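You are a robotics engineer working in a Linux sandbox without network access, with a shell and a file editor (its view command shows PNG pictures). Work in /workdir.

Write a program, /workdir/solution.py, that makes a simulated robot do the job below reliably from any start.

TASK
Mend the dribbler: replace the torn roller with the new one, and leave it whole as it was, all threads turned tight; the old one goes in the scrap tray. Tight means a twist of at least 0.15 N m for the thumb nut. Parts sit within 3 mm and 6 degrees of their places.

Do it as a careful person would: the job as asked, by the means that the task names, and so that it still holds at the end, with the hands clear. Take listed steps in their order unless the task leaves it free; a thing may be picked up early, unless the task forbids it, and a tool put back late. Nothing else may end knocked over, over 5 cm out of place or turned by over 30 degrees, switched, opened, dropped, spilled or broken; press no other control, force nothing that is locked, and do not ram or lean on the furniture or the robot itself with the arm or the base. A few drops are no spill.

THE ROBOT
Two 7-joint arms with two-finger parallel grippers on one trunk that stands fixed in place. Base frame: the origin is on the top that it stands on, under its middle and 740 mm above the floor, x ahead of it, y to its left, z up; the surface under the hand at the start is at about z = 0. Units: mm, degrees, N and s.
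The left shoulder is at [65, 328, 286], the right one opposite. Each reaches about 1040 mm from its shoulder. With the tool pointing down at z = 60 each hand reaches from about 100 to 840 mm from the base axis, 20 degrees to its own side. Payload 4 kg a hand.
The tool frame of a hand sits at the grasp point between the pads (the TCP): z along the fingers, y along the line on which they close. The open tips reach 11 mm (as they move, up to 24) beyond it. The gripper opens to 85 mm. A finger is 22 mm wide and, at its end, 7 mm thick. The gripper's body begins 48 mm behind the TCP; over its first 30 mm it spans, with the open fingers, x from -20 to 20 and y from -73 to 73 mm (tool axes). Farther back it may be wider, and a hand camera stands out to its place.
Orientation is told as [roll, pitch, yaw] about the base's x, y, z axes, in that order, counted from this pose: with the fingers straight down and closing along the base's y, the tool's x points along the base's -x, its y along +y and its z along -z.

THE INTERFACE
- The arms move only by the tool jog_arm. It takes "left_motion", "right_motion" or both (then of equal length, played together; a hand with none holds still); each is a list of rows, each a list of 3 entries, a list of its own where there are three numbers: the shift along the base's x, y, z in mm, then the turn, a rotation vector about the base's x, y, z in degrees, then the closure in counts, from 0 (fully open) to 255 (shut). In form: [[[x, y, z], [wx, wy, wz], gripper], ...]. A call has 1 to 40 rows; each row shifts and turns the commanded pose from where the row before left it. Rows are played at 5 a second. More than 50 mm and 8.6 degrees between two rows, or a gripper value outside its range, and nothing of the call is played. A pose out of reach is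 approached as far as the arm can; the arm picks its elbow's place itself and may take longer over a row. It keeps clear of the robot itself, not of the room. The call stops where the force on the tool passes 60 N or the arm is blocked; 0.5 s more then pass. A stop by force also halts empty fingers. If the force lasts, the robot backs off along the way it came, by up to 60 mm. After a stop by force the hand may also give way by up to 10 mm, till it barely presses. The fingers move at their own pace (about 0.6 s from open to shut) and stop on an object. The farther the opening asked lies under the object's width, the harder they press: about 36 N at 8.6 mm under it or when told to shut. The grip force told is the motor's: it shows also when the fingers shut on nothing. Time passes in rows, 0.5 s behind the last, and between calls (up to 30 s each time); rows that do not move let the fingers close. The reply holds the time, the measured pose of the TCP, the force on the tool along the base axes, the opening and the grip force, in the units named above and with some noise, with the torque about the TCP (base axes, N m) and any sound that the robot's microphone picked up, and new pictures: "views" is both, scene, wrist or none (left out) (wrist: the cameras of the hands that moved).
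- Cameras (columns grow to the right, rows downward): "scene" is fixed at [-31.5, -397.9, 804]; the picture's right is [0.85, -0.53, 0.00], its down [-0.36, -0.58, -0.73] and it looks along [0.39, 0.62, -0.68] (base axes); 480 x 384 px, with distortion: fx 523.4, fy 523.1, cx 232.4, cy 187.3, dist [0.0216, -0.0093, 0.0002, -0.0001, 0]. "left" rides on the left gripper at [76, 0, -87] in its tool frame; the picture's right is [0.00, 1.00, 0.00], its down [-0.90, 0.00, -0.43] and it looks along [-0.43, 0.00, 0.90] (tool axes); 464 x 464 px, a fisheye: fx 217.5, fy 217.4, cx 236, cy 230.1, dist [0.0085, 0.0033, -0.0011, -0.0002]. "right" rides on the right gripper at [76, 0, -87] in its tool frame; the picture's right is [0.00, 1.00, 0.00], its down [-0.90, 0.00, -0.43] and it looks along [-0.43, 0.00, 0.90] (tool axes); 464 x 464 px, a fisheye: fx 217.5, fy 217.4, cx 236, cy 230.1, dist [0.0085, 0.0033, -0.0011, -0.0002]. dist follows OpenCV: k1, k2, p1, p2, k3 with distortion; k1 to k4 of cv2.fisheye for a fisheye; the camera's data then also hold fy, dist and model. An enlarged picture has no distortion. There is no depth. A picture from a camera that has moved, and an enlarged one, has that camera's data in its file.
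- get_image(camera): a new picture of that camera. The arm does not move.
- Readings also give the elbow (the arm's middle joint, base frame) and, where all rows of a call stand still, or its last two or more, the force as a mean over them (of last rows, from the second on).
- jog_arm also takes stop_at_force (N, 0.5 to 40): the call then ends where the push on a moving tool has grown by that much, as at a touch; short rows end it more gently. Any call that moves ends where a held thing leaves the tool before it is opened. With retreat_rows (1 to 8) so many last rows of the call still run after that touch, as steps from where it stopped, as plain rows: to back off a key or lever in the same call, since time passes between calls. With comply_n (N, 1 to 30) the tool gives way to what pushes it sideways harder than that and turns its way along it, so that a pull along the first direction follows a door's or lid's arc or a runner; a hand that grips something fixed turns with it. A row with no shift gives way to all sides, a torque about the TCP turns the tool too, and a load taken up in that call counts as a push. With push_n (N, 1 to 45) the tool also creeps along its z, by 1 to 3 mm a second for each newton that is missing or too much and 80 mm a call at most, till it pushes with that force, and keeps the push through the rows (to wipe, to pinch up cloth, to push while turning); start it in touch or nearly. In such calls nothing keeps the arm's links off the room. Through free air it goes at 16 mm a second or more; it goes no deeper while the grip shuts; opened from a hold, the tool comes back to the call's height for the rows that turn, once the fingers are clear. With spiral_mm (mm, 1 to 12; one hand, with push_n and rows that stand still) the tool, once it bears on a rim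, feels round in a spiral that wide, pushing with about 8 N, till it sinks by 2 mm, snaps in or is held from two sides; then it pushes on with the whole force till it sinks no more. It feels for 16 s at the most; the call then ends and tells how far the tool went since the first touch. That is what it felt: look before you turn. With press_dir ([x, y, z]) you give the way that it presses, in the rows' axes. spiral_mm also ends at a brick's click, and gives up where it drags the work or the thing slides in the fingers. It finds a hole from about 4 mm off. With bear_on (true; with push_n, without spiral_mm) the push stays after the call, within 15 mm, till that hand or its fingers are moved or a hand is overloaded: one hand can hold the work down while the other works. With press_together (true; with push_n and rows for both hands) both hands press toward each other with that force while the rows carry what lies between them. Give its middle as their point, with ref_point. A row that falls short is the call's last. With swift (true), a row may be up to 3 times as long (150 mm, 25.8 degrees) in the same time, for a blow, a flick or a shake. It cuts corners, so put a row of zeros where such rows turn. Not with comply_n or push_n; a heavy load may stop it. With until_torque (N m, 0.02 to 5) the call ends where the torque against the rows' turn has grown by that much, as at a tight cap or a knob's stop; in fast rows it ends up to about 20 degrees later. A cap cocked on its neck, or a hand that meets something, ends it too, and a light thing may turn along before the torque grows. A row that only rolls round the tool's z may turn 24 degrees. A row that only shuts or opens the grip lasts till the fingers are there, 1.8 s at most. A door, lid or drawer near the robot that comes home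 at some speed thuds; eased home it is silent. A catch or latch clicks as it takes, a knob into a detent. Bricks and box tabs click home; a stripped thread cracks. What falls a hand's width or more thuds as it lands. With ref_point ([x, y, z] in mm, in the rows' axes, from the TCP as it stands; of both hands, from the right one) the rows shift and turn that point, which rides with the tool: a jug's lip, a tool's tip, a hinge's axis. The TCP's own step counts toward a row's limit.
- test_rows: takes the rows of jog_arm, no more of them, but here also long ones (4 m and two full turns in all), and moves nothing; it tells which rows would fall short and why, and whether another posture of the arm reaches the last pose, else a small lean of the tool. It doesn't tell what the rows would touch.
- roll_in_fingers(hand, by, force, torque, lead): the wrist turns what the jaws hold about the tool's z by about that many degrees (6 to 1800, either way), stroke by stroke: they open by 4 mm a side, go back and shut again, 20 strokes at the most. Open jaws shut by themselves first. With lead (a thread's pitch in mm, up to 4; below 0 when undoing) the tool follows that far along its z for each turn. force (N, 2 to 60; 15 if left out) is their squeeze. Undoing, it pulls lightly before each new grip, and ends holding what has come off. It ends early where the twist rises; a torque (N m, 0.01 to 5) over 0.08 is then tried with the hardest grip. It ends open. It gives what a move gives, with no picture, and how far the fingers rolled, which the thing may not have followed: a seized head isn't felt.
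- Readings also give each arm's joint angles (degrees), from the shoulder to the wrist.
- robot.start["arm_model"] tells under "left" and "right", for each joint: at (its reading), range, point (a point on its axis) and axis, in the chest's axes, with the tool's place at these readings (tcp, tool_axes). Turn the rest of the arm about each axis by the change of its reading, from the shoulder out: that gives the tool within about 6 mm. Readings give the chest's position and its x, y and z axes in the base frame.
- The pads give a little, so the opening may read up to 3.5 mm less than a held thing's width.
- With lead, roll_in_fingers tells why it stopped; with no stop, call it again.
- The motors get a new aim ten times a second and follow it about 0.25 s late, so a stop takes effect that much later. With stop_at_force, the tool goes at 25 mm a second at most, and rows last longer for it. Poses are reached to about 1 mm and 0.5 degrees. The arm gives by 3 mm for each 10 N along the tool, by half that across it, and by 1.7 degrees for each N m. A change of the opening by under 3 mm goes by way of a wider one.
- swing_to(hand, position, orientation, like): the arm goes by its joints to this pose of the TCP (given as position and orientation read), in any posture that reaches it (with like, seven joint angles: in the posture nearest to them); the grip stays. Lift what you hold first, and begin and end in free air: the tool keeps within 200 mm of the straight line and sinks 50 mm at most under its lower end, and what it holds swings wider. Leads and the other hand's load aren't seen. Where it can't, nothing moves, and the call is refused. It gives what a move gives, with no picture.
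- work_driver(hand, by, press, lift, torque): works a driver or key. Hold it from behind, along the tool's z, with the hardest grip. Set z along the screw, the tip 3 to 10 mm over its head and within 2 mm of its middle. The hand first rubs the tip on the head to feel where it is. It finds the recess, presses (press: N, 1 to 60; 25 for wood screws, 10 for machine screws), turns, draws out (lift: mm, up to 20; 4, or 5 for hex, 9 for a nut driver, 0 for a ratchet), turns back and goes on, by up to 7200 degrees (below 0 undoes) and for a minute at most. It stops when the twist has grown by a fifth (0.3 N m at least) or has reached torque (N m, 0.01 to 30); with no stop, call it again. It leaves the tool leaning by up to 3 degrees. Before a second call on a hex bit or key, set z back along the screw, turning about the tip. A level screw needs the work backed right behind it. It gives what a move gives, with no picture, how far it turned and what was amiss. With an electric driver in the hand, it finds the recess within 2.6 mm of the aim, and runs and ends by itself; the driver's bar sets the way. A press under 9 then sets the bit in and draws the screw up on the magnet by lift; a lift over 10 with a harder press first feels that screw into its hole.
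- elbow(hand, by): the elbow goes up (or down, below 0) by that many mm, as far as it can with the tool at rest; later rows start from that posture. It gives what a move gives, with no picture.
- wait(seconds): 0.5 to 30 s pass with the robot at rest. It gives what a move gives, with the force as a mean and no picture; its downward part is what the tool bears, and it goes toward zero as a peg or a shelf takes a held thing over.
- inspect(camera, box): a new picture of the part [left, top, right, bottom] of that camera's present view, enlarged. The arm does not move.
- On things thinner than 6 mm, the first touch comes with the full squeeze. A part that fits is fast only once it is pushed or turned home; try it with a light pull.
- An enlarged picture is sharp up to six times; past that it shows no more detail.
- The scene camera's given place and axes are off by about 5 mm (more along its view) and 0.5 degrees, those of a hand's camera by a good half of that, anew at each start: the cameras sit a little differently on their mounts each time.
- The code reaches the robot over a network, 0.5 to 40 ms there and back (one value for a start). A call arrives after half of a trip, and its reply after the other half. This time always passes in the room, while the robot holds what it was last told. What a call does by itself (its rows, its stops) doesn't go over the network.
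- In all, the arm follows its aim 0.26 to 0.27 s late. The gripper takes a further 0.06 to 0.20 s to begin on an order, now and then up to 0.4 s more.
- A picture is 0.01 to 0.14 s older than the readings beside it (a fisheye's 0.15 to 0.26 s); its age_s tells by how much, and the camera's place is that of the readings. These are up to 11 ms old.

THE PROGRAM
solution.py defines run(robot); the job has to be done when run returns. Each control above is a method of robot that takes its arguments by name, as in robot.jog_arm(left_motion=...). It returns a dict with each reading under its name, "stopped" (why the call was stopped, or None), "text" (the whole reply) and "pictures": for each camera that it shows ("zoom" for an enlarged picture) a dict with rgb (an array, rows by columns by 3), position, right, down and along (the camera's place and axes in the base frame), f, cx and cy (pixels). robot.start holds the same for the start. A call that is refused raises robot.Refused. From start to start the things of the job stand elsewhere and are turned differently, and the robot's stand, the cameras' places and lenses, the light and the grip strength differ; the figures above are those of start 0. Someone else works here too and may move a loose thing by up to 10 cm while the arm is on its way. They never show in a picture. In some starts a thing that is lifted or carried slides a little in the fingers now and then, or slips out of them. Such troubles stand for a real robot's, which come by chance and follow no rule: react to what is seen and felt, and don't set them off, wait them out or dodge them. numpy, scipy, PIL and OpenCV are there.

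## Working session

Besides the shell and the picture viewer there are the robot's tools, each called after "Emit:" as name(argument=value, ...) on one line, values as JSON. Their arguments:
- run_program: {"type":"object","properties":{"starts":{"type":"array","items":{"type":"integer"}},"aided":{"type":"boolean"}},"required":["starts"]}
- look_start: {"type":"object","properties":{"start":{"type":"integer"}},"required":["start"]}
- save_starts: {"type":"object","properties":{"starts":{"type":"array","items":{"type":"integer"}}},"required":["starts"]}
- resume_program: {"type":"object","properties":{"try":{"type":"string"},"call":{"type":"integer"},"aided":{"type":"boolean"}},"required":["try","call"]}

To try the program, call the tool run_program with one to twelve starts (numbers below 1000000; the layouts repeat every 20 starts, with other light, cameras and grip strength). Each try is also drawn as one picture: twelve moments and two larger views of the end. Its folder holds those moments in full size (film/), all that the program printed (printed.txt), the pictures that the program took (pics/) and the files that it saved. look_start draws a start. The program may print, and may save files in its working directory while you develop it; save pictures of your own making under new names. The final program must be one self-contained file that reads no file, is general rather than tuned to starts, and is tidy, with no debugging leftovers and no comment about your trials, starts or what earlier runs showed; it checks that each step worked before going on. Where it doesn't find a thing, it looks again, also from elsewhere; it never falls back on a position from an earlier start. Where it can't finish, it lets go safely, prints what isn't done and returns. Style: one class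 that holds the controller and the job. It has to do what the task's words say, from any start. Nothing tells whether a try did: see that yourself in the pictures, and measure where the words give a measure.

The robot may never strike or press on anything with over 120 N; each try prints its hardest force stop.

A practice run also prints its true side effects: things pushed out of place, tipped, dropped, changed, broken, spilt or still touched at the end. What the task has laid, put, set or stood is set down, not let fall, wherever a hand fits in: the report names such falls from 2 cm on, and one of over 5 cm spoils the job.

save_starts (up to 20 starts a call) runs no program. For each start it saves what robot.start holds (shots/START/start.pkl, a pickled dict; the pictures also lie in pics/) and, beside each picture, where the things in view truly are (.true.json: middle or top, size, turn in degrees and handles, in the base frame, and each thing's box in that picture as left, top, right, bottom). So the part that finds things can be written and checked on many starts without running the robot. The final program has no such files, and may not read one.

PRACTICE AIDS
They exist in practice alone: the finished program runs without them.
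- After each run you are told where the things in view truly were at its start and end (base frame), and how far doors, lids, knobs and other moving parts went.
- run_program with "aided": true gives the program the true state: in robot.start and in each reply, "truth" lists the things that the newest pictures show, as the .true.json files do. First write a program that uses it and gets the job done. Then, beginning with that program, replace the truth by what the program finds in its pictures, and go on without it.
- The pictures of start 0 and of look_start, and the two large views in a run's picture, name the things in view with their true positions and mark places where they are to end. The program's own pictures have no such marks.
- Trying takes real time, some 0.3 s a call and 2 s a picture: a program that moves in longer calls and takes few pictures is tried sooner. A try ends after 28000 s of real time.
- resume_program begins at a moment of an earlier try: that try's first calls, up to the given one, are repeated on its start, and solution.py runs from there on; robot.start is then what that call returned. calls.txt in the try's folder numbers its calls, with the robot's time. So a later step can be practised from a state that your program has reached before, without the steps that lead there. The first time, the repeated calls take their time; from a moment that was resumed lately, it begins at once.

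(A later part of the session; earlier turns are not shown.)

```bash
cd /workdir && sed -n 345,470p runs/011_start0/log.txt | cut -c1-200
```

```text
    held [ 0.08  0.41 27.1 ] [  0.1   -0.17 -30.  ] world [372.83  54.35  90.  ] [-0.  0. 45.]
       TRUTH thumb nut [373.0, 54.0, 97.0] 137.0 1
       TRUTH thumb nut [484.0, 3.0, 7.0] 124.0 0
   #207 426 3r  [372.0, 54.0, 100.0] [0.0, 0.2, 15.0] F [0.2, 0.1, -0.2] M [-0.02, 0.03, 0.01] w 23.8 j7 97.5 
   #208 429 12r {'stop_at_force': 3.0} [372.5, 54.1, 87.0] [0.2, 0.2, 15.0] F [0.5, 0.2, -0.1] M [0.08, 0.01, 0.03] w 23.8 j7 97.0 stopped in row 11 (right hand): the force on the tool changed by as m
  #209 432 8r  [372.1, 53.1, 87.4] [0.0, -0.2, 68.2] F [-0.4, -0.3, 0.4] M [0.03, 0.01, -0.02] w 30.7 j7 143.5 
  #210 433 1r  [371.8, 53.1, 87.4] [0.0, -0.2, 68.2] F [-0.63, 0.23, 0.28] M [0.02, -0.03, 0.04] w 23.8 j7 143.4 
  #211 438 14r {'until_torque': 0.15} [372.2, 53.2, 86.2] [-0.5, -0.4, 127.8] F [-1.2, -3.7, 2.6] M [0.0, 0.02, 0.0] w 23.3 j7 -59.6 
  #212 439 4r  [372.2, 53.3, 86.3] [-0.4, -0.1, 127.8] F [1.97, -1.85, -8.66] M [0.02, -0.02, 0.0] w 23.3 j7 -60.0 
  #213 440 1r  [372.2, 53.3, 86.2] [-0.4, -0.1, 127.8] F [0.2, -3.4, 0.2] M [-0.02, -0.04, -0.04] w 23.3 j7 -60.0 
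  #214 444 14r  [372.3, 54.8, 87.0] [0.1, 0.2, -22.0] F [0.4, 1.7, 0.6] M [-0.04, -0.01, 0.04] w 31.2 j7 66.5 
  #215 445 1r  [371.8, 53.9, 86.9] [0.0, 0.2, -21.9] F [-0.62, -1.54, 0.67] M [-0.01, 0.02, 0.02] w 23.1 j7 66.7 
  #216 450 14r {'until_torque': 0.15} [371.8, 53.7, 86.4] [0.3, -0.5, 37.9] F [0.5, -1.2, -0.5] M [0.01, 0.04, -0.07] w 23.1 j7 -144.1 
  #217 456 18r  [372.8, 53.0, 86.2] [-0.1, 0.4, -27.8] F [1.1, 0.8, -0.1] M [-0.03, 0.01, 0.03] w 31.2 j7 59.0 
  #218 457 1r  [373.1, 53.4, 86.5] [0.0, 0.4, -27.9] F [0.33, 0.75, -0.16] M [0.02, -0.03, 0.02] w 23.5 j7 59.0 
  #219 462 14r {'until_torque': 0.15} [372.7, 54.5, 85.6] [0.2, 0.1, 31.9] F [0.5, 1.2, -0.5] M [0.17, -0.02, -0.02] w 23.2 j7 -147.1 
  #220 468 18r  [372.3, 53.8, 86.6] [-0.7, -0.1, -30.9] F [-0.6, 0.0, -0.1] M [-0.01, -0.01, 0.02] w 31.4 j7 54.0 
  #221 469 1r  [372.8, 53.8, 86.6] [-0.6, -0.1, -30.8] F [0.2, -0.05, 0.02] M [0.03, 0.01, 0.05] w 23.5 j7 54.2 
  #222 474 14r {'until_torque': 0.15} [372.5, 54.4, 85.6] [-0.1, 0.2, 29.0] F [2.2, -0.6, -0.2] M [0.16, -0.02, -0.03] w 23.3 j7 -148.5 
  #223 479 18r  [370.7, 53.5, 84.2] [-0.7, -0.5, -32.4] F [0.6, 0.2, -0.3] M [0.03, -0.04, 0.01] w 31.2 j7 55.2 
  #224 480 1r  [371.4, 54.6, 84.4] [-0.5, -0.4, -32.4] F [0.75, 1.64, -0.07] M [0.14, -0.06, 0.0] w 23.7 j7 55.3 
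  #225 485 14r {'until_torque': 0.15} [371.4, 53.8, 84.0] [-0.4, 0.2, 27.6] F [-2.1, 0.4, 0.7] M [0.12, 0.09, 0.0] w 23.1 j7 -151.2 
  #226 491 18r  [372.1, 53.6, 84.0] [-0.1, -0.6, -31.1] F [0.3, -0.1, -0.5] M [0.0, -0.03, 0.01] w 31.2 j7 53.6 
  #227 492 1r  [372.3, 53.6, 83.8] [0.1, -0.7, -31.2] F [0.03, 0.02, 0.02] M [0.11, -0.06, 0.02] w 23.1 j7 53.5 
  #228 497 14r {'until_torque': 0.15} [372.4, 54.6, 82.8] [-0.6, -0.4, 28.5] F [-1.2, -1.9, 0.6] M [-0.13, -0.03, 0.0] w 23.1 j7 -150.8 
  #229 502 18r  [372.0, 54.5, 82.8] [0.4, -0.4, -30.3] F [-0.8, 0.4, -0.1] M [0.03, 0.0, 0.01] w 31.1 j7 56.7 
  #230 504 1r  [371.8, 54.3, 82.9] [0.2, -0.4, -30.3] F [0.26, -0.25, 0.26] M [-0.07, 0.03, 0.01] w 23.1 j7 56.8 
  #231 508 14r {'until_torque': 0.15} [371.6, 53.5, 82.4] [0.0, -0.8, 29.3] F [-0.8, -3.8, -0.3] M [-0.01, -0.06, 0.01] w 23.1 j7 -149.0 
  #232 515 18r  [372.6, 54.0, 83.8] [0.1, 0.4, -31.3] F [-0.5, -0.1, -0.1] M [-0.06, -0.03, 0.05] w 31.2 j7 56.8 
  #233 516 1r  [372.3, 54.1, 83.7] [0.1, 0.4, -31.3] F [-0.13, 0.38, -0.03] M [-0.02, -0.01, 0.02] w 23.1 j7 56.8 
  #234 518 14r {'until_torque': 0.15} [372.1, 53.7, 83.2] [-0.5, 0.6, -106.2] F [-0.8, 1.1, 0.8] M [-0.06, -0.06, -0.14] w 23.1 j7 15.3 stopped in row 6 (right hand): the torque grew by the amount ask
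  > bears_twist [372.1  54.1  55. ] [0.   0.   0.06]
   #235 520 7r  [371.9, 53.8, 82.3] [0.4, 0.2, -61.0] F [-1.2, -0.6, 0.4] M [0.03, 0.0, 0.01] w 31.2 j7 37.4 
   #236 521 1r  [372.1, 53.7, 83.3] [0.4, 0.2, -61.0] F [-0.23, -0.25, 0.2] M [-0.01, 0.02, -0.06] w 24.1 j7 37.5 
   #237 522 2r  [372.0, 53.9, 83.2] [0.3, 0.1, -63.9] F [-3.0, -3.0, 3.6] M [-0.06, 0.02, 0.15] w 24.1 j7 35.2 
   #238 523 2r  [372.0, 54.1, 83.1] [0.3, 0.2, -67.1] F [-1.9, -1.5, 1.5] M [-0.1, 0.13, 0.05] w 24.1 j7 32.6 
   #239 524 2r  [371.8, 54.6, 83.3] [0.2, 0.2, -70.0] F [0.6, -0.9, 1.3] M [-0.09, 0.11, 0.08] w 23.6 j7 30.2 
   #240 525 2r  [372.0, 54.0, 83.1] [0.0, 0.3, -73.3] F [-2.3, -0.9, 0.1] M [-0.03, 0.05, -0.01] w 23.6 j7 27.9 
   #241 526 2r  [371.9, 54.1, 83.1] [0.1, 0.4, -75.9] F [-4.6, -2.8, 3.6] M [-0.03, 0.06, 0.12] w 23.0 j7 25.5 
   #242 527 2r  [371.9, 54.1, 83.0] [0.1, 0.5, -78.9] F [-2.0, -1.9, 0.7] M [-0.09, 0.09, 0.16] w 23.0 j7 23.2 
   #243 528 2r  [371.9, 54.0, 83.0] [0.0, 0.5, -81.7] F [-1.8, -1.5, 2.4] M [-0.07, 0.13, 0.11] w 23.0 j7 20.9 
   #244 529 2r  [371.8, 54.1, 82.9] [0.2, 0.3, -84.7] F [-2.0, -1.0, 3.2] M [0.0, -0.07, 0.29] w 23.0 j7 18.3 
   #245 530 2r  [371.9, 54.0, 82.8] [0.0, 0.3, -87.5] F [-2.6, 0.3, 1.9] M [-0.01, 0.07, 0.26] w 23.7 j7 16.1 
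   = True
  #246 530 1r  [372.3, 53.3, 82.5] [0.0, 0.3, -88.1] F [-0.48, -0.08, 0.77] M [0.01, 0.05, -0.01] w 31.3 j7 15.7 
  #247 532 4r  [372.9, 53.4, 126.8] [0.2, 0.4, -88.1] F [-0.2, 0.4, 0.1] M [0.01, -0.03, -0.01] w 31.3 j7 17.9 
 > screw_on [372.  146.1  55. ] [0.   0.   0.06]
  > put_nut_on [372.  146.1  55. ] [0.   0.   0.06]
   > fetch thumb nut
    > survey 40 -50 0
     #248 535 13r  [398.5, 49.3, 329.6] [-0.1, 0.0, 0.2] F [-0.5, 0.1, 0.2] M [-0.02, -0.02, -0.02] w 85.3 j7 106.7 
     #249 get_image {'camera': 'right'}
    > spot_part . thumb nut [372.26  53.96 127.36] [  0.38   0.41 -88.42]
     = [484.49   2.     0.  ] [  0.   0. 180.]
    > plan_grasp thumb nut [484.49   2.     0.  ] [  0.   0. 180.] .
     = [484.49   2.    27.5 ] [ 0.  0. -0.] 36
    #250 537 7r  [484.7, 1.5, 116.1] [-0.3, -0.1, 0.1] F [-0.5, 0.4, -0.6] M [0.02, 0.0, 0.02] w 36.5 j7 108.2 
    > measure thumb nut [484.49   2.     0.  ] [  0.   0. 180.]
     #251 inspect {'camera': 'right', 'box': [193, 164, 283, 254]}
        fit [ 0.01  1.63  0.   -0.    0.    0.  ] 0.99
     = [484.5    3.63   0.  ] [   0.   -0. -180.]
        TRUTH thumb nut [372.0, 54.0, 62.0] 111.0 0
        TRUTH thumb nut [484.0, 3.0, 7.0] 124.0 0
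    > plan_grasp thumb nut [484.5    3.63   0.  ] [   0.   -0. -180.] .
     = [484.5    3.63  27.5 ] [-0.  0.  0.] 36
    #252 539 3r  [483.1, 3.5, 71.5] [-0.4, -0.1, 0.2] F [0.3, 0.5, 0.3] M [0.02, 0.0, 0.0] w 36.5 j7 106.0 
    > take thumb nut [484.5    3.63   0.  ] [   0.   -0. -180.] [484.5    3.63  27.5 ] [-0.  0.  0.]
     #253 541 9r {'stop_at_force': 4} [484.1, 5.6, 27.1] [-0.3, -0.1, 0.1] F [-0.6, -0.2, -0.9] M [0.0, 0.01, -0.02] w 36.5 j7 103.4 
     #254 542 1r  [484.4, 5.2, 28.0] [-0.1, 0.1, 0.2] F [-0.37, 0.31, 0.93] M [0.0, 0.0, -0.01] w 24.0 j7 103.8 
    #255 544 4r  [484.0, 4.7, 53.1] [-0.1, 0.1, 0.2] F [0.3, 0.4, -0.1] M [-0.01, -0.04, -0.02] w 24.0 j7 104.9 
   #256 545 5r  [484.9, 4.3, 115.7] [-0.1, 0.1, 0.2] F [-0.8, -0.8, 0.0] M [0.03, -0.01, -0.02] w 24.0 j7 108.2 
   #257 547 8r  [370.9, 146.1, 115.7] [0.2, -0.1, 0.2] F [0.5, 0.3, -0.2] M [-0.01, -0.02, 0.01] w 24.0 j7 92.4 
   > measure_load
    #258 inspect {'camera': 'right', 'box': [193, 215, 283, 305]}
       fit [ 0.43  0.3   0.    0.    0.   -0.  ] 0.68
    held [ 0.28  0.3  28.  ] [   0.1    0.1 -179.8] world [370.66 146.49  87.7 ] [ -0.3   0.2 180. ]
       TRUTH thumb nut [372.0, 54.0, 62.0] 111.0 0
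       TRUTH thumb nut [370.0, 146.0, 95.0] 125.0 1
   #259 548 2r  [371.2, 145.8, 99.9] [0.1, -0.1, 0.2] F [-0.4, 1.0, -0.3] M [0.01, -0.01, -0.01] w 24.0 j7 91.8 
   #260 551 12r {'stop_at_force': 3.0} [372.5, 145.9, 88.2] [0.1, -0.1, 0.2] F [0.4, -0.2, 1.0] M [-0.04, -0.01, -0.01] w 24.0 j7 91.6 stopped in row 11 (right hand): the force on the tool changed by 
  #261 554 8r  [370.9, 146.7, 87.5] [0.0, 0.0, 58.5] F [0.3, -0.1, -0.9] M [-0.02, 0.01, 0.02] w 30.6 j7 141.1 
  #262 555 1r  [372.1, 146.1, 87.9] [-0.2, 0.0, 58.4] F [1.0, -0.87, 0.47] M [-0.06, -0.07, 0.02] w 23.4 j7 141.1 
  #263 560 14r {'until_torque': 0.15} [371.9, 146.0, 87.0] [-0.2, 0.0, 118.3] F [-0.6, -1.9, 2.3] M [-0.05, 0.04, -0.01] w 23.4 j7 -80.7 
  #264 561 4r  [371.9, 146.0, 87.0] [-0.2, 0.1, 118.4] F [1.27, 1.15, -6.88] M [0.01, -0.05, -0.02] w 23.4 j7 -80.7 
  #265 562 1r  [371.9, 146.0, 87.0] [-0.2, 0.1, 118.4] F [0.8, -1.6, 0.1] M [-0.02, -0.03, -0.03] w 23.4 j7 -80.7 
  #266 566 15r  [372.2, 145.6, 86.8] [0.2, -0.3, -10.5] F [0.2, 0.9, -0.4] M [-0.04, 0.02, -0.03] w 31.3 j7 78.5 
  #267 568 1r  [372.2, 145.8, 87.1] [0.2, -0.3, -10.5] F [-0.03, 0.34, 0.17] M [0.02, 0.01, 0.02] w 23.7 j7 78.5 
  #268 573 14r {'until_torque': 0.15} [372.1, 146.1, 86.5] [0.0, -0.3, 49.1] F [2.7, 1.6, 0.3] M [0.0, -0.05, 0.02] w 23.0 j7 -147.0 
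  #269 579 18r  [371.8, 146.4, 86.5] [0.4, 0.0, -13.8] F [0.3, 0.2, 0.6] M [-0.02, -0.01, 0.0] w 31.1 j7 76.4 
  #270 580 1r  [371.7, 146.0, 86.6] [0.3, 0.0, -13.8] F [-0.36, -1.13, 0.33] M [-0.02, -0.02, -0.01] w 23.5 j7 76.4 
  #271 585 14r {'until_torque': 0.15} [371.6, 145.5, 85.9] [-0.1, -0.1, 45.8] F [-0.1, -5.9, -0.7] M [-0.06, 0.0, 0.02] w 23.1 j7 -147.6 
  #272 592 18r  [371.4, 146.8, 85.7] [0.2, 0.3, -16.0] F [-0.2, 0.3, -0.1] M [-0.01, 0.0, 0.04] w 31.3 j7 74.7 
  #273 593 1r  [371.9, 146.0, 85.5] [0.1, 0.3, -16.0] F [-0.46, -1.01, 0.38] M [-0.02, 0.06, 0.02] w 23.4 j7 74.8 
  #274 598 14r {'until_torque': 0.15} [372.0, 145.9, 85.0] [0.2, 0.0, 43.7] F [0.3, -3.3, 0.1] M [-0.01, 0.0, 0.02] w 23.0 j7 -149.4 
  #275 604 18r  [371.8, 146.0, 84.6] [0.1, 0.2, -16.7] F [0.5, -0.1, -0.5] M [-0.02, -0.02, -0.01] w 31.2 j7 69.4 
  #276 605 1r  [371.7, 146.2, 84.7] [0.1, 0.2, -16.6] F [-0.24, 0.11, -0.06] M [0.04, 0.0, 0.01] w 23.3 j7 69.4 
  #277 610 14r {'until_torque': 0.15} [371.8, 145.7, 83.9] [0.2, 0.4, 42.7] F [1.6, -5.0, 0.0] M [0.05, 0.04, 0.03] w 23.3 j7 -150.5 
  #278 617 18r  [372.5, 146.6, 83.8] [-0.1, 0.1, -16.3] F [-0.8, 1.1, -0.6] M [0.0, -0.01, 0.01] w 31.3 j7 70.3 
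  #279 618 1r  [372.3, 146.1, 84.0] [-0.2, 0.1, -16.3] F [-0.56, -0.98, 0.32] M [-0.04, -0.03, -0.01] w 23.1 j7 70.3 
  #280 623 14r {'until_torque': 0.15} [372.2, 146.2, 83.3] [0.1, 0.2, 43.6] F [0.5, -1.2, 0.1] M [-0.03, -0.02, -0.02] w 23.1 j7 -152.0 
  #281 629 18r  [371.6, 146.3, 83.3] [-0.1, -0.2, -14.2] F [0.1, -0.8, 0.2] M [0.02, 0.03, -0.03] w 31.3 j7 72.1 
  #282 630 1r  [371.7, 146.1, 83.5] [-0.2, -0.2, -14.2] F [-0.12, -0.59, 0.08] M [-0.04, 0.02, -0.04] w 23.3 j7 72.1 
  #283 635 14r {'until_torque': 0.15} [371.8, 145.7, 82.7] [-0.2, 0.0, 45.7] F [0.4, -1.3, 1.3] M [-0.05, -0.01, 0.05] w 23.3 j7 -149.5 
  #284 640 18r  [371.5, 145.8, 82.4] [0.2, -0.3, -14.8] F [0.1, 0.0, -0.3] M [0.02, 0.02, 0.03] w 31.1 j7 73.3 
  #285 642 1r  [371.6, 146.0, 82.3] [0.2, -0.3, -14.8] F [0.29, -0.18, 0.05] M [-0.02, -0.02, 0.02] w 23.5 j7 73.4 
  #286 644 14r {'until_torque': 0.15} [372.0, 146.5, 82.2] [0.0, 0.3, -90.3] F [0.2, 0.0, 0.2] M [-0.02, -0.06, -0.17] w 23.5 j7 27.9 stopped in row 6 (right hand): the torque grew by the amount asked
  > bears_twist [372.  146.1  55. ] [0.   0.   0.06]
   #287 646 7r  [371.8, 145.6, 82.1] [-0.1, -0.1, -57.8] F [0.0, -0.1, 0.0] M [0.03, -0.02, -0.01] w 31.2 j7 44.9 
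   #288 647 1r  [372.3, 145.7, 83.0] [0.0, -0.1, -57.9] F [0.49, 0.36, 0.2] M [0.04, -0.06, 0.02] w 23.2 j7 44.9 
   #289 648 2r  [372.1, 145.9, 82.9] [0.0, 0.0, -60.4] F [0.9, 0.4, 0.9] M [-0.04, 0.04, 0.11] w 23.2 j7 42.7 
   #290 649 2r  [372.3, 145.8, 82.9] [-0.1, -0.1, -63.3] F [0.2, -0.4, 0.3] M [-0.07, 0.13, 0.11] w 23.2 j7 40.3 
   #291 650 2r  [372.3, 145.7, 82.9] [-0.1, 0.0, -66.4] F [-0.1, -0.5, 0.7] M [-0.04, 0.11, 0.15] w 23.2 j7 37.7 
   #292 651 2r  [372.2, 145.8, 82.9] [-0.1, 0.0, -69.2] F [1.3, -0.1, 0.3] M [-0.02, -0.05, 0.19] w 23.2 j7 35.4 
   #293 652 2r  [372.2, 145.9, 82.9] [-0.2, 0.0, -72.3] F [0.3, 0.5, 0.8] M [0.06, -0.03, 0.32] w 23.5 j7 32.7 
   = True
  #294 653 1r  [371.5, 145.0, 83.0] [-0.2, 0.0, -72.9] F [0.32, -0.17, -0.31] M [0.0, -0.03, 0.01] w 31.0 j7 32.2 
  #295 654 4r  [370.7, 146.8, 127.9] [-0.1, 0.0, -72.9] F [-0.7, 0.5, 0.5] M [-0.01, -0.01, 0.01] w 31.0 j7 33.4 
 !! The dribbler is mended.
 > let_go
  #296 655 1r  [370.8, 146.7, 127.6] [-0.2, 0.0, -72.9] F [0.26, 0.21, 0.19] M [0.0, -0.01, -0.01] w 31.0 j7 33.5 
  #297 656 5r  [371.4, 145.9, 250.3] [-0.1, 0.1, -72.9] F [-0.2, -0.3, 0.0] M [0.0, 0.03, -0.01] w 31.0 j7 37.1 
 !! end
```

```bash
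cd /workdir && sed -n 188,225p runs/011_start0/log.txt | cut -c1-240; ls runs/011_start0/pics
```

```text
   > plan_grasp new roller [471.82  81.07  10.  ] [ 0.    0.   39.81] .
    = [471.82  81.07  27.  ] [ 0.    0.   39.81] 32
   #151 340 7r  [470.6, 82.6, 115.0] [0.4, 0.2, 39.6] F [-0.4, -0.3, -0.1] M [-0.01, 0.0, 0.01] w 32.5 j7 136.8 
   > measure new roller [471.82  81.07  10.  ] [ 0.    0.   39.81]
    #152 inspect {'camera': 'right', 'box': [165, 140, 302, 277]}
       fit [ 0.09  1.11 -2.6  -1.32 -1.29 -0.3 ] 0.93
       fit [ 0.06  0.05 -0.41 -2.45 -2.35 -0.01] 0.94
       fit [-0.33 -0.28 -0.   -0.    0.    0.01] 0.88
    = [471.64  81.95   9.  ] [-0.    0.   39.53]
       TRUTH new roller [471.0, 82.0, 9.0] 40.0 176
   > plan_grasp new roller [471.64  81.95   9.  ] [-0.    0.   39.53] .
    = [471.64  81.95  26.  ] [-0.    0.   39.53] 32
   #153 341 3r  [470.8, 83.1, 71.1] [0.3, 0.1, 39.6] F [-0.2, -0.6, -0.1] M [0.01, 0.0, -0.04] w 32.5 j7 135.4 
   > take new roller [471.64  81.95   9.  ] [-0.    0.   39.53] [471.64  81.95  26.  ] [-0.    0.   39.53]
    #154 344 10r {'stop_at_force': 4} [471.7, 82.2, 40.3] [-0.3, 0.1, 39.6] F [-0.4, -0.8, 1.4] M [-0.04, 0.0, 0.02] w 32.5 j7 134.2 stopped in row 9 (right hand): the force on the tool changed by as much as was asked; the commanded pose no
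    #155 345 2r  [472.7, 83.3, 70.2] [-0.1, 0.1, 39.6] F [-0.9, 0.6, 0.3] M [0.03, 0.01, 0.03] w 32.5 j7 135.4 
 !! Trying again: something is in the way of the fingers at the new roller.
 > seat_new_roller
  > fetch new roller
   > survey 40 -50 0
    #156 346 4r  [472.9, 81.6, 115.6] [-0.2, 0.1, 39.6] F [-0.2, -0.8, 0.6] M [0.01, -0.01, -0.02] w 32.5 j7 136.9 
    #157 348 7r  [400.4, 50.5, 331.9] [0.3, -0.2, 0.0] F [0.4, -0.6, -0.7] M [-0.01, 0.03, 0.0] w 85.1 j7 100.0 
    #158 get_image {'camera': 'right'}
   > spot_part . new roller [471.85  82.54  70.28] [-0.26  0.1  39.6 ]
    = [461.79  57.18  10.  ] [ 0.    0.   54.87]
   > plan_grasp new roller [461.79  57.18  10.  ] [ 0.    0.   54.87] .
 !! Trying again: there is no room for the fingers round the new roller.
 > seat_new_roller
  > fetch new roller
   > survey 40 -50 0
    #159 349 2r  [399.9, 49.5, 331.0] [0.2, -0.2, 0.1] F [0.7, 0.0, 0.2] M [0.01, 0.01, -0.02] w 85.1 j7 99.9 
    #160 get_image {'camera': 'right'}
   > spot_part . new roller [400.16  50.2  330.38] [ 0.06 -0.04  0.05]
    = [465.92  53.02  10.  ] [ 0.    0.   57.99]
   > plan_grasp new roller [465.92  53.02  10.  ] [ 0.    0.   57.99] .
    = [465.92  53.02  27.  ] [   0.      0.   -122.01] 32
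   #161 354 17r  [466.0, 53.1, 114.3] [0.1, 0.0, -122.2] F [0.8, -0.5, 0.3] M [0.01, 0.03, 0.01] w 32.5 j7 -11.2 
   > measure new roller [465.92  53.02  10.  ] [ 0.    0.   57.99]
000_left.json
000_left.png
000_right.json
000_right.png
000_scene.json
000_scene.png
005_right.json
005_right.png
007_zoom.json
007_zoom.png
009_zoom.json
009_zoom.png
012_zoom.json
012_zoom.png
014_zoom.json
014_zoom.png
016_zoom.json
016_zoom.png
019_zoom.json
019_zoom.png
022_right.json
022_right.png
083_right.json
083_right.png
091_right.json
091_right.png
145_right.json
145_right.png
153_right.json
153_right.png
161_right.json
161_right.png
168_right.json
168_right.png
176_right.json
176_right.png
184_right.json
184_right.png
186_zoom.json
186_zoom.png
192_right.json
192_right.png
194_right.json
194_right.png
196_zoom.json
196_zoom.png
204_zoom.json
204_zoom.png
209_zoom.json
209_zoom.png
213_right.json
213_right.png
215_zoom.json
215_zoom.png
217_zoom.json
217_zoom.png
225_zoom.json
225_zoom.png
230_zoom.json
230_zoom.png
232_right.json
232_right.png
234_zoom.json
234_zoom.png
242_zoom.json
242_zoom.png
244_zoom.json
244_zoom.png
291_right.json
291_right.png
293_zoom.json
293_zoom.png
301_zoom.json
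301_zoom.png
```

```bash
cd /workdir && P=runs/011_start0/pics; python3 mont.py m.png 3 1 $P/184_right.png $P/186_zoom.png $P/192_right.png $P/194_right.png $P/196_zoom.png $P/232_right.png; sed -n 150,160p runs/011_start0/calls.txt | cut -c1-200; cat mont.py
```

```text
150 337.3 s get_image
151 339.9 s jog_arm
152 339.9 s inspect
153 341.4 s jog_arm
154 343.7 s jog_arm
155 344.7 s jog_arm
156 346.1 s jog_arm
157 348.0 s jog_arm
158 348.0 s get_image
159 349.4 s jog_arm
160 349.4 s get_image
import sys
from PIL import Image, ImageDraw
import os
def mont(files,out,cols=3,scale=1.0):
    ims=[Image.open(f).convert('RGB') for f in files]
    w=int(max(i.size[0] for i in ims)*scale);h=int(max(i.size[1] for i in ims)*scale)
    rows=(len(ims)+cols-1)//cols
    M=Image.new('RGB',(w*min(cols,len(ims)),h*rows))
    for i,im in enumerate(ims):
        im=im.resize((int(im.size[0]*scale),int(im.size[1]*scale)),Image.LANCZOS)
        ImageDraw.Draw(im).text((2,2),os.path.basename(files[i]),fill=(255,255,0))
        M.paste(im,((i%cols)*w,(i//cols)*h))
    M.save(out)
if __name__=='__main__':
    mont(sys.argv[4:],sys.argv[1],int(sys.argv[2]),float(sys.argv[3]))
```

View /workdir/m.png

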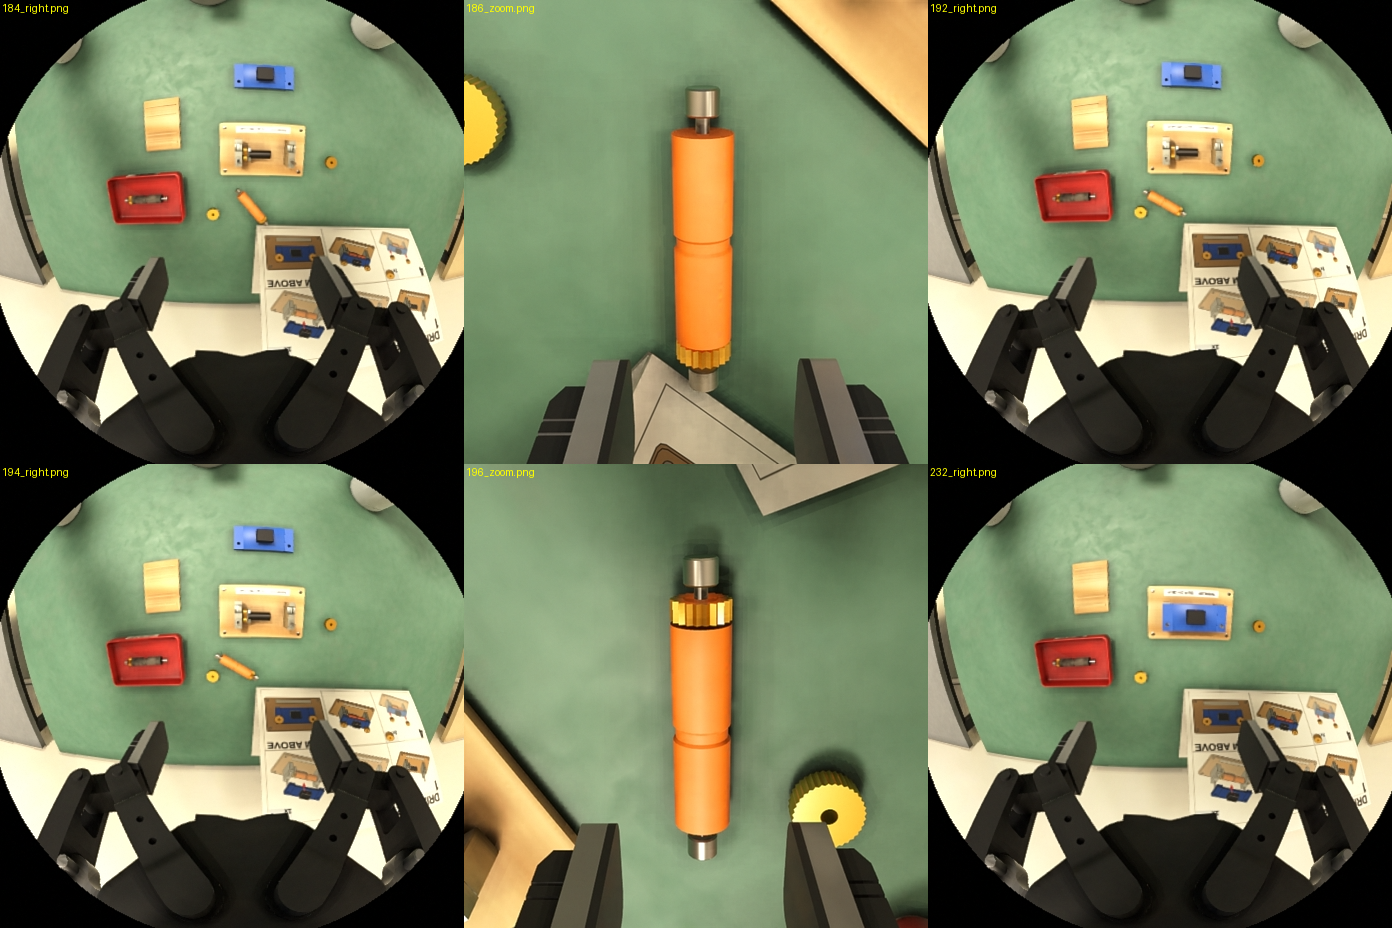

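```bash
cd /workdir && cat runs/011_start10/printed.txt; grep -n "!!" runs/011_start10/log.txt | cut -c1-120; sed -n 36,135p runs/011_start10/log.txt | cut -c1-190
```

```text
[65 t=155] Trying again: the thumb nut slipped out of the fingers.
[127 t=301] Trying again: the thumb nut slipped out of the fingers.
[173 t=382] Trying again: there is no room for the fingers round the new roller.
[175 t=383] Trying again: there is no room for the fingers round the new roller.
[177 t=385] Trying again: there is no room for the fingers round the new roller.
[179 t=386] Trying again: there is no room for the fingers round the new roller.
[181 t=388] Trying again: there is no room for the fingers round the new roller.
[183 t=389] Trying again: there is no room for the fingers round the new roller.
[185 t=391] Trying again: there is no room for the fingers round the new roller.
[185 t=391] Stopped: the step failed every time. Not done: seat the new roller; put the bridge back; screw the first nut tight; screw the second nut tight.
[187 t=393] end
82: !! Trying again: the thumb nut slipped out of the fingers.
165: !! Trying again: the thumb nut slipped out of the fingers.
247: !! Trying again: there is no room for the fingers round the new roller.
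256: !! Trying again: there is no room for the fingers round the new roller.
265: !! Trying again: there is no room for the fingers round the new roller.
274: !! Trying again: there is no room for the fingers round the new roller.
283: !! Trying again: there is no room for the fingers round the new roller.
292: !! Trying again: there is no room for the fingers round the new roller.
301: !! Trying again: there is no room for the fingers round the new roller.
302: !! Stopped: the step failed every time. Not done: seat the new roller; put the bridge back; screw the first nut tig
306: !! end
  #22 41 1r  [372.4, 55.6, 82.2] [-0.1, 0.1, 83.1] F [-0.56, -0.16, 0.28] M [0.03, 0.08, -0.11] w 23.6 j7 -99.7 
  #23 45 14r  [372.4, 54.3, 82.9] [-0.1, 0.0, 23.1] F [-2.8, -7.5, -0.2] M [-0.24, -0.04, 0.01] w 23.1 j7 107.2 
  #24 47 4r  [372.5, 54.3, 83.0] [-0.1, 0.1, 23.2] F [-0.24, -3.35, -10.05] M [-0.06, -0.02, 0.05] w 23.1 j7 107.5 
  #25 48 1r  [372.5, 54.4, 83.0] [-0.1, 0.2, 23.3] F [-2.4, -7.1, 0.9] M [-0.12, 0.02, -0.02] w 23.1 j7 107.6 
  #26 54 16r  [373.5, 55.8, 82.6] [0.0, 0.0, 125.2] F [-0.3, -0.2, 0.8] M [-0.03, -0.01, 0.01] w 31.3 j7 -65.6 
  #27 54 1r  [371.9, 54.6, 82.1] [0.4, 0.0, 125.2] F [-2.98, -2.39, 1.23] M [-0.03, 0.09, 0.0] w 23.9 j7 -65.7 
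  #28 59 14r  [372.4, 54.5, 82.9] [-0.1, 0.1, 65.3] F [-1.1, -3.8, 0.2] M [-0.11, -0.12, 0.02] w 23.9 j7 146.0 
  #29 61 4r  [372.5, 54.4, 82.9] [0.2, 0.2, 65.5] F [-2.18, -1.73, -7.88] M [-0.1, 0.0, -0.03] w 23.9 j7 146.5 
  #30 61 1r  [372.5, 54.4, 82.9] [0.3, 0.1, 65.5] F [-2.9, -3.7, 0.6] M [-0.08, 0.17, -0.01] w 23.9 j7 146.5 
  #31 68 18r  [373.7, 55.6, 84.6] [-0.2, 0.0, 128.8] F [0.5, -0.5, -0.8] M [0.0, 0.0, -0.01] w 30.8 j7 -58.0 
  #32 69 1r  [371.9, 54.3, 84.5] [0.2, 0.0, 128.8] F [-2.02, -2.35, 0.89] M [-0.09, 0.06, 0.0] w 23.9 j7 -58.0 
  #33 73 14r  [372.1, 54.3, 84.8] [0.2, 0.1, 69.2] F [-4.6, -7.9, 2.3] M [-0.09, -0.02, 0.03] w 23.9 j7 147.9 
  #34 75 4r  [372.2, 54.3, 84.8] [0.4, 0.1, 69.2] F [-3.93, -1.81, -9.77] M [-0.04, -0.02, 0.01] w 23.9 j7 148.2 
  #35 76 1r  [372.2, 54.3, 84.8] [0.4, 0.1, 69.2] F [-4.4, -6.1, -0.4] M [-0.11, 0.07, 0.03] w 23.9 j7 148.2 
  #36 82 18r  [372.6, 56.7, 84.3] [0.0, 0.1, 130.7] F [0.3, -0.6, -0.2] M [-0.03, 0.04, -0.02] w 30.6 j7 -59.1 
  #37 83 1r  [370.8, 55.5, 84.7] [0.2, 0.1, 130.6] F [-2.28, -1.69, 0.87] M [-0.06, 0.04, 0.02] w 23.8 j7 -59.3 
  #38 88 14r  [372.0, 54.4, 84.9] [0.0, 0.1, 70.5] F [-2.3, -3.7, 0.1] M [-0.1, -0.11, -0.03] w 23.2 j7 147.5 
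  #39 89 4r  [372.0, 54.4, 84.9] [0.1, 0.2, 70.5] F [-0.26, -2.22, -11.49] M [-0.1, -0.04, 0.02] w 23.2 j7 147.7 
  #40 90 1r  [372.0, 54.3, 84.9] [0.1, 0.2, 70.6] F [-1.5, -4.3, 0.5] M [-0.12, -0.02, 0.02] w 23.2 j7 147.7 
  #41 97 18r  [373.7, 54.4, 85.3] [-0.1, -0.2, 133.0] F [-0.2, -0.5, 0.2] M [0.01, -0.01, 0.03] w 31.2 j7 -54.0 
  #42 98 1r  [372.7, 53.4, 85.2] [0.1, -0.2, 133.0] F [-1.63, -1.74, 0.7] M [-0.01, 0.03, -0.03] w 23.0 j7 -54.1 
  #43 103 14r  [371.8, 53.3, 86.1] [-0.1, 0.3, 73.1] F [-6.3, -8.3, -0.3] M [-0.14, 0.0, -0.01] w 23.0 j7 150.3 
  #44 104 4r  [371.8, 53.3, 86.2] [0.0, 0.3, 73.3] F [-5.07, -5.58, -9.48] M [-0.18, 0.11, -0.01] w 23.0 j7 150.5 
  #45 105 1r  [371.8, 53.3, 86.2] [0.0, 0.4, 73.2] F [-5.9, -8.9, -0.3] M [-0.25, 0.2, -0.01] w 23.0 j7 150.5 
  #46 112 18r  [373.3, 54.9, 86.4] [0.1, -0.1, 132.5] F [-0.4, 0.0, 0.6] M [-0.02, 0.0, 0.0] w 31.2 j7 -53.7 
  #47 113 1r  [372.4, 53.9, 86.4] [0.4, -0.2, 132.5] F [-1.65, -1.43, 0.87] M [-0.08, 0.05, -0.02] w 23.3 j7 -53.7 
  #48 117 14r  [372.0, 53.9, 86.9] [0.1, 0.1, 72.5] F [-3.4, -5.8, 0.8] M [-0.23, -0.02, -0.01] w 23.3 j7 148.9 
  #49 119 4r  [372.1, 53.6, 87.0] [0.3, 0.1, 72.5] F [-3.5, -2.77, -7.93] M [-0.12, -0.03, 0.01] w 23.3 j7 149.0 
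  #50 120 1r  [372.1, 53.6, 87.0] [0.3, 0.0, 72.5] F [-4.7, -4.7, 1.4] M [-0.21, 0.06, -0.03] w 23.3 j7 149.1 
  #51 126 18r  [373.3, 55.0, 86.7] [-0.1, 0.0, 133.3] F [0.7, -0.6, 0.3] M [0.0, 0.01, 0.02] w 31.3 j7 -53.4 
  #52 127 1r  [372.3, 53.8, 86.7] [0.1, 0.0, 133.2] F [-1.58, -1.86, 0.89] M [-0.04, 0.03, -0.01] w 23.5 j7 -53.5 
  #53 132 14r  [371.9, 53.5, 87.4] [0.0, 0.2, 73.6] F [-4.7, -8.4, 0.8] M [-0.17, 0.17, -0.06] w 23.5 j7 149.5 
  #54 133 4r  [372.0, 53.5, 87.4] [0.1, 0.2, 73.7] F [-3.26, -5.21, -8.75] M [-0.11, 0.06, -0.01] w 23.5 j7 149.6 
  #55 134 1r  [372.0, 53.5, 87.4] [0.1, 0.2, 73.7] F [-5.0, -6.0, -0.1] M [-0.22, 0.13, -0.05] w 23.5 j7 149.7 
  #56 140 18r  [372.5, 55.6, 86.9] [-0.1, -0.3, 133.9] F [0.0, -0.4, -1.0] M [0.0, -0.02, 0.0] w 31.1 j7 -55.3 
  #57 141 1r  [371.6, 54.4, 86.6] [0.2, -0.3, 133.9] F [-1.49, -1.97, 1.06] M [-0.04, 0.03, -0.03] w 23.1 j7 -55.4 
  #58 146 14r  [372.7, 55.1, 88.9] [0.4, -0.1, 74.0] F [-3.0, -3.5, 0.7] M [-0.09, 0.04, -0.02] w 23.1 j7 151.5 
  #59 147 4r  [372.5, 54.9, 93.0] [0.4, -0.1, 74.0] F [-2.39, -2.25, -1.38] M [-0.09, 0.04, 0.01] w 23.1 j7 151.7 
 #60 149 4r {'stop_at_force': 15} [374.0, 54.9, 107.9] [0.3, -0.1, 73.8] F [-0.1, 0.0, -0.3] M [0.01, 0.01, -0.01] w 23.1 j7 152.4 
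 > park
  > lay [462.    8.   27.5] [ 0.    0.   50.38] .
   #61 150 3r  [372.8, 56.5, 139.1] [0.3, 0.0, 73.8] F [0.7, -0.8, -1.2] M [0.01, -0.02, 0.01] w 23.1 j7 153.6 
   #62 152 5r  [463.8, 10.0, 141.4] [0.1, 0.1, 50.7] F [-0.3, -0.1, -0.3] M [-0.05, -0.02, 0.01] w 23.1 j7 145.9 
   #63 get_image {'camera': 'right'}
   #64 154 6r  [462.7, 8.4, 50.1] [0.1, 0.1, 50.8] F [0.4, -1.2, -0.7] M [0.01, -0.05, 0.0] w 23.1 j7 142.1 
   #65 155 13r {'stop_at_force': 3.0} [462.3, 8.6, 37.8] [0.1, 0.1, 50.3] F [-0.7, -0.2, 0.6] M [0.0, 0.01, -0.02] w 0.1 j7 141.1 stopped in row 7 (right hand): the force on the tool changed
 !! Trying again: the thumb nut slipped out of the fingers.
 > fetch thumb nut
  > survey 40 -50 0
   #66 157 7r  [462.8, 7.7, 138.7] [0.1, 0.0, 50.3] F [-0.3, 0.2, 0.0] M [0.0, -0.02, -0.01] w 0.1 j7 145.4 
   #67 160 8r  [397.5, 51.1, 328.1] [-0.3, -0.1, 0.4] F [0.2, -0.3, -1.0] M [0.02, -0.03, 0.01] w 85.2 j7 100.1 
   #68 get_image {'camera': 'right'}
  > spot_part . thumb nut [462.3   8.6  37.8] [ 0.1  0.1 50.3]
   = [461.9    7.97   0.  ] [ 0.  0. 90.]
  > plan_grasp thumb nut [461.9    7.97   0.  ] [ 0.  0. 90.] .
   = [461.9    7.97  27.5 ] [  0.   0. -90.] 36
  #69 163 13r  [462.0, 6.5, 135.2] [0.0, -0.2, -90.0] F [0.6, 0.4, 0.5] M [0.01, 0.0, 0.0] w 36.4 j7 18.9 
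  > measure thumb nut [461.9    7.97   0.  ] [ 0.  0. 90.]
   #70 inspect {'camera': 'right', 'box': [190, 159, 280, 249]}
      fit [ 0.9  -0.23  0.    0.    0.    0.  ] 0.56
   = [462.81   7.75   0.  ] [ 0. -0. 90.]
      TRUTH thumb nut [372.0, 146.0, 62.0] -90.0 0
      TRUTH thumb nut [462.0, 8.0, 7.0] 126.0 0
  > plan_grasp thumb nut [462.81   7.75   0.  ] [ 0. -0. 90.] .
   = [462.81   7.75  27.5 ] [ -0.   0. -90.] 36
  #71 164 3r  [463.5, 7.0, 71.0] [0.0, -0.2, -89.9] F [0.7, 0.5, 0.3] M [0.0, 0.01, 0.0] w 36.4 j7 15.6 
  > take thumb nut [462.81   7.75   0.  ] [ 0. -0. 90.] [462.81   7.75  27.5 ] [ -0.   0. -90.]
   #72 167 9r {'stop_at_force': 4} [462.7, 7.2, 27.6] [0.0, -0.1, -89.9] F [0.1, -0.9, 0.2] M [-0.02, -0.01, 0.01] w 36.4 j7 13.6 
   #73 168 1r  [462.8, 7.1, 27.8] [0.1, -0.1, -89.9] F [-0.25, -0.26, 0.2] M [-0.01, 0.01, 0.02] w 24.1 j7 13.6 
  #74 169 4r  [463.5, 7.9, 51.7] [0.1, -0.1, -89.9] F [-0.6, -0.5, 0.0] M [-0.01, 0.01, 0.01] w 24.1 j7 15.0 
 > park
  > lay [526.  -14.   27.8] [  0.     0.   -89.98] .
   #75 171 7r  [464.0, 7.0, 167.2] [0.1, -0.1, -89.9] F [-0.4, -0.5, -0.4] M [-0.03, 0.02, 0.01] w 24.1 j7 20.8 
   #76 173 4r  [525.9, -14.4, 167.2] [0.1, -0.1, -89.9] F [0.1, -0.2, -0.4] M [0.02, 0.0, -0.02] w 24.1 j7 28.6 
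   #77 get_image {'camera': 'right'}
   #78 175 7r  [525.6, -14.4, 48.0] [0.1, -0.1, -89.9] F [-0.5, 0.0, -0.2] M [0.03, -0.01, 0.04] w 24.1 j7 23.4 
   #79 176 13r {'stop_at_force': 3.0} [525.8, -13.8, 45.4] [0.0, -0.2, -89.9] F [1.0, -0.3, -0.6] M [-0.01, 0.02, 0.0] w 24.1 j7 23.4 stopped in row 4 (right hand): the force on the tool cha
   #80 177 1r  [525.0, -14.5, 45.6] [0.0, -0.2, -89.9] F [-0.09, 0.06, -0.07] M [-0.01, 0.01, 0.02] w 35.4 j7 23.4 
   #81 178 5r  [525.7, -14.9, 90.7] [0.1, -0.2, -89.8] F [-0.6, -0.7, -0.2] M [0.03, -0.03, -0.02] w 35.4 j7 25.6 
 > survey 40 -50 0
  #82 180 6r  [525.8, -13.7, 176.9] [0.1, -0.1, -89.9] F [0.3, -0.5, 0.3] M [0.02, 0.03, 0.0] w 35.4 j7 29.0 
  #83 183 13r  [400.8, 49.0, 331.2] [-0.1, 0.1, 0.3] F [-1.0, -0.1, -0.5] M [-0.01, -0.01, 0.01] w 84.9 j7 100.9 
  #84 get_image {'camera': 'right'}
 > unscrew [371.65 146.35  55.  ] [0.   0.   0.21]
  #85 186 7r  [371.5, 146.1, 119.6] [-0.2, 0.3, 0.1] F [0.5, -0.4, -0.8] M [0.03, 0.01, 0.0] w 31.0 j7 87.6 
  #86 188 8r {'stop_at_force': 4} [371.8, 146.8, 82.7] [-0.2, 0.2, 0.1] F [-0.6, 0.6, 0.1] M [-0.02, 0.0, 0.0] w 31.0 j7 86.4 
  #87 193 16r  [371.2, 145.9, 82.5] [-0.1, 0.0, 123.7] F [-0.2, -1.1, 0.0] M [0.03, 0.02, 0.0] w 31.0 j7 -79.3 
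  #88 194 1r  [371.6, 146.4, 82.6] [-0.3, 0.0, 123.6] F [1.23, 0.89, -0.02] M [0.06, 0.0, -0.03] w 24.0 j7 -79.4 
  #89 199 14r  [371.9, 146.3, 83.1] [-0.2, -0.2, 63.7] F [1.6, 1.5, -0.1] M [-0.06, -0.13, 0.03] w 23.5 j7 144.6 
  #90 200 4r  [371.9, 146.2, 83.2] [0.0, -0.2, 63.7] F [3.46, 3.76, -6.71] M [0.02, -0.16, 0.04] w 23.5 j7 144.7 
  #91 201 1r  [371.9, 146.2, 83.2] [0.0, -0.3, 63.7] F [2.7, 1.9, 0.1] M [-0.06, -0.06, 0.02] w 23.5 j7 144.7 
  #92 207 18r  [371.3, 145.7, 83.2] [-0.1, 0.0, 129.0] F [-0.5, 0.1, 0.6] M [-0.01, -0.02, 0.01] w 30.4 j7 -74.7 
  #93 208 1r  [371.8, 146.2, 83.6] [-0.2, 0.0, 129.1] F [1.51, 1.5, 0.17] M [0.02, -0.07, 0.02] w 23.3 j7 -74.7 
  #94 213 14r  [371.8, 146.3, 84.3] [-0.4, -0.1, 69.0] F [2.4, 0.9, -0.5] M [0.03, -0.1, -0.01] w 23.3 j7 149.3 
  #95 214 4r  [371.9, 146.4, 84.3] [-0.3, 0.0, 69.0] F [3.31, 3.91, -7.94] M [0.09, -0.1, 0.0] w 23.3 j7 149.4 
  #96 215 1r  [371.9, 146.4, 84.3] [-0.3, 0.0, 69.0] F [3.0, 1.8, -0.3] M [-0.05, -0.01, 0.0] w 23.3 j7 149.5 
  #97 221 18r  [372.1, 146.7, 84.0] [-0.3, 0.0, 129.7] F [0.1, 0.1, -0.1] M [0.03, 0.01, 0.01] w 31.3 j7 -71.7 
  #98 222 1r  [371.7, 146.3, 84.2] [-0.2, -0.1, 129.7] F [-1.24, -1.05, 0.56] M [-0.01, 0.04, -0.01] w 23.2 j7 -71.7 
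  #99 227 14r  [371.9, 146.4, 84.8] [-0.2, 0.0, 69.5] F [2.4, 2.1, -0.1] M [-0.04, 0.01, -0.02] w 23.2 j7 151.2 
  #100 228 4r  [371.9, 146.3, 84.8] [-0.2, 0.0, 69.6] F [3.67, 3.89, -8.24] M [0.1, -0.12, 0.01] w 23.2 j7 151.2 
```

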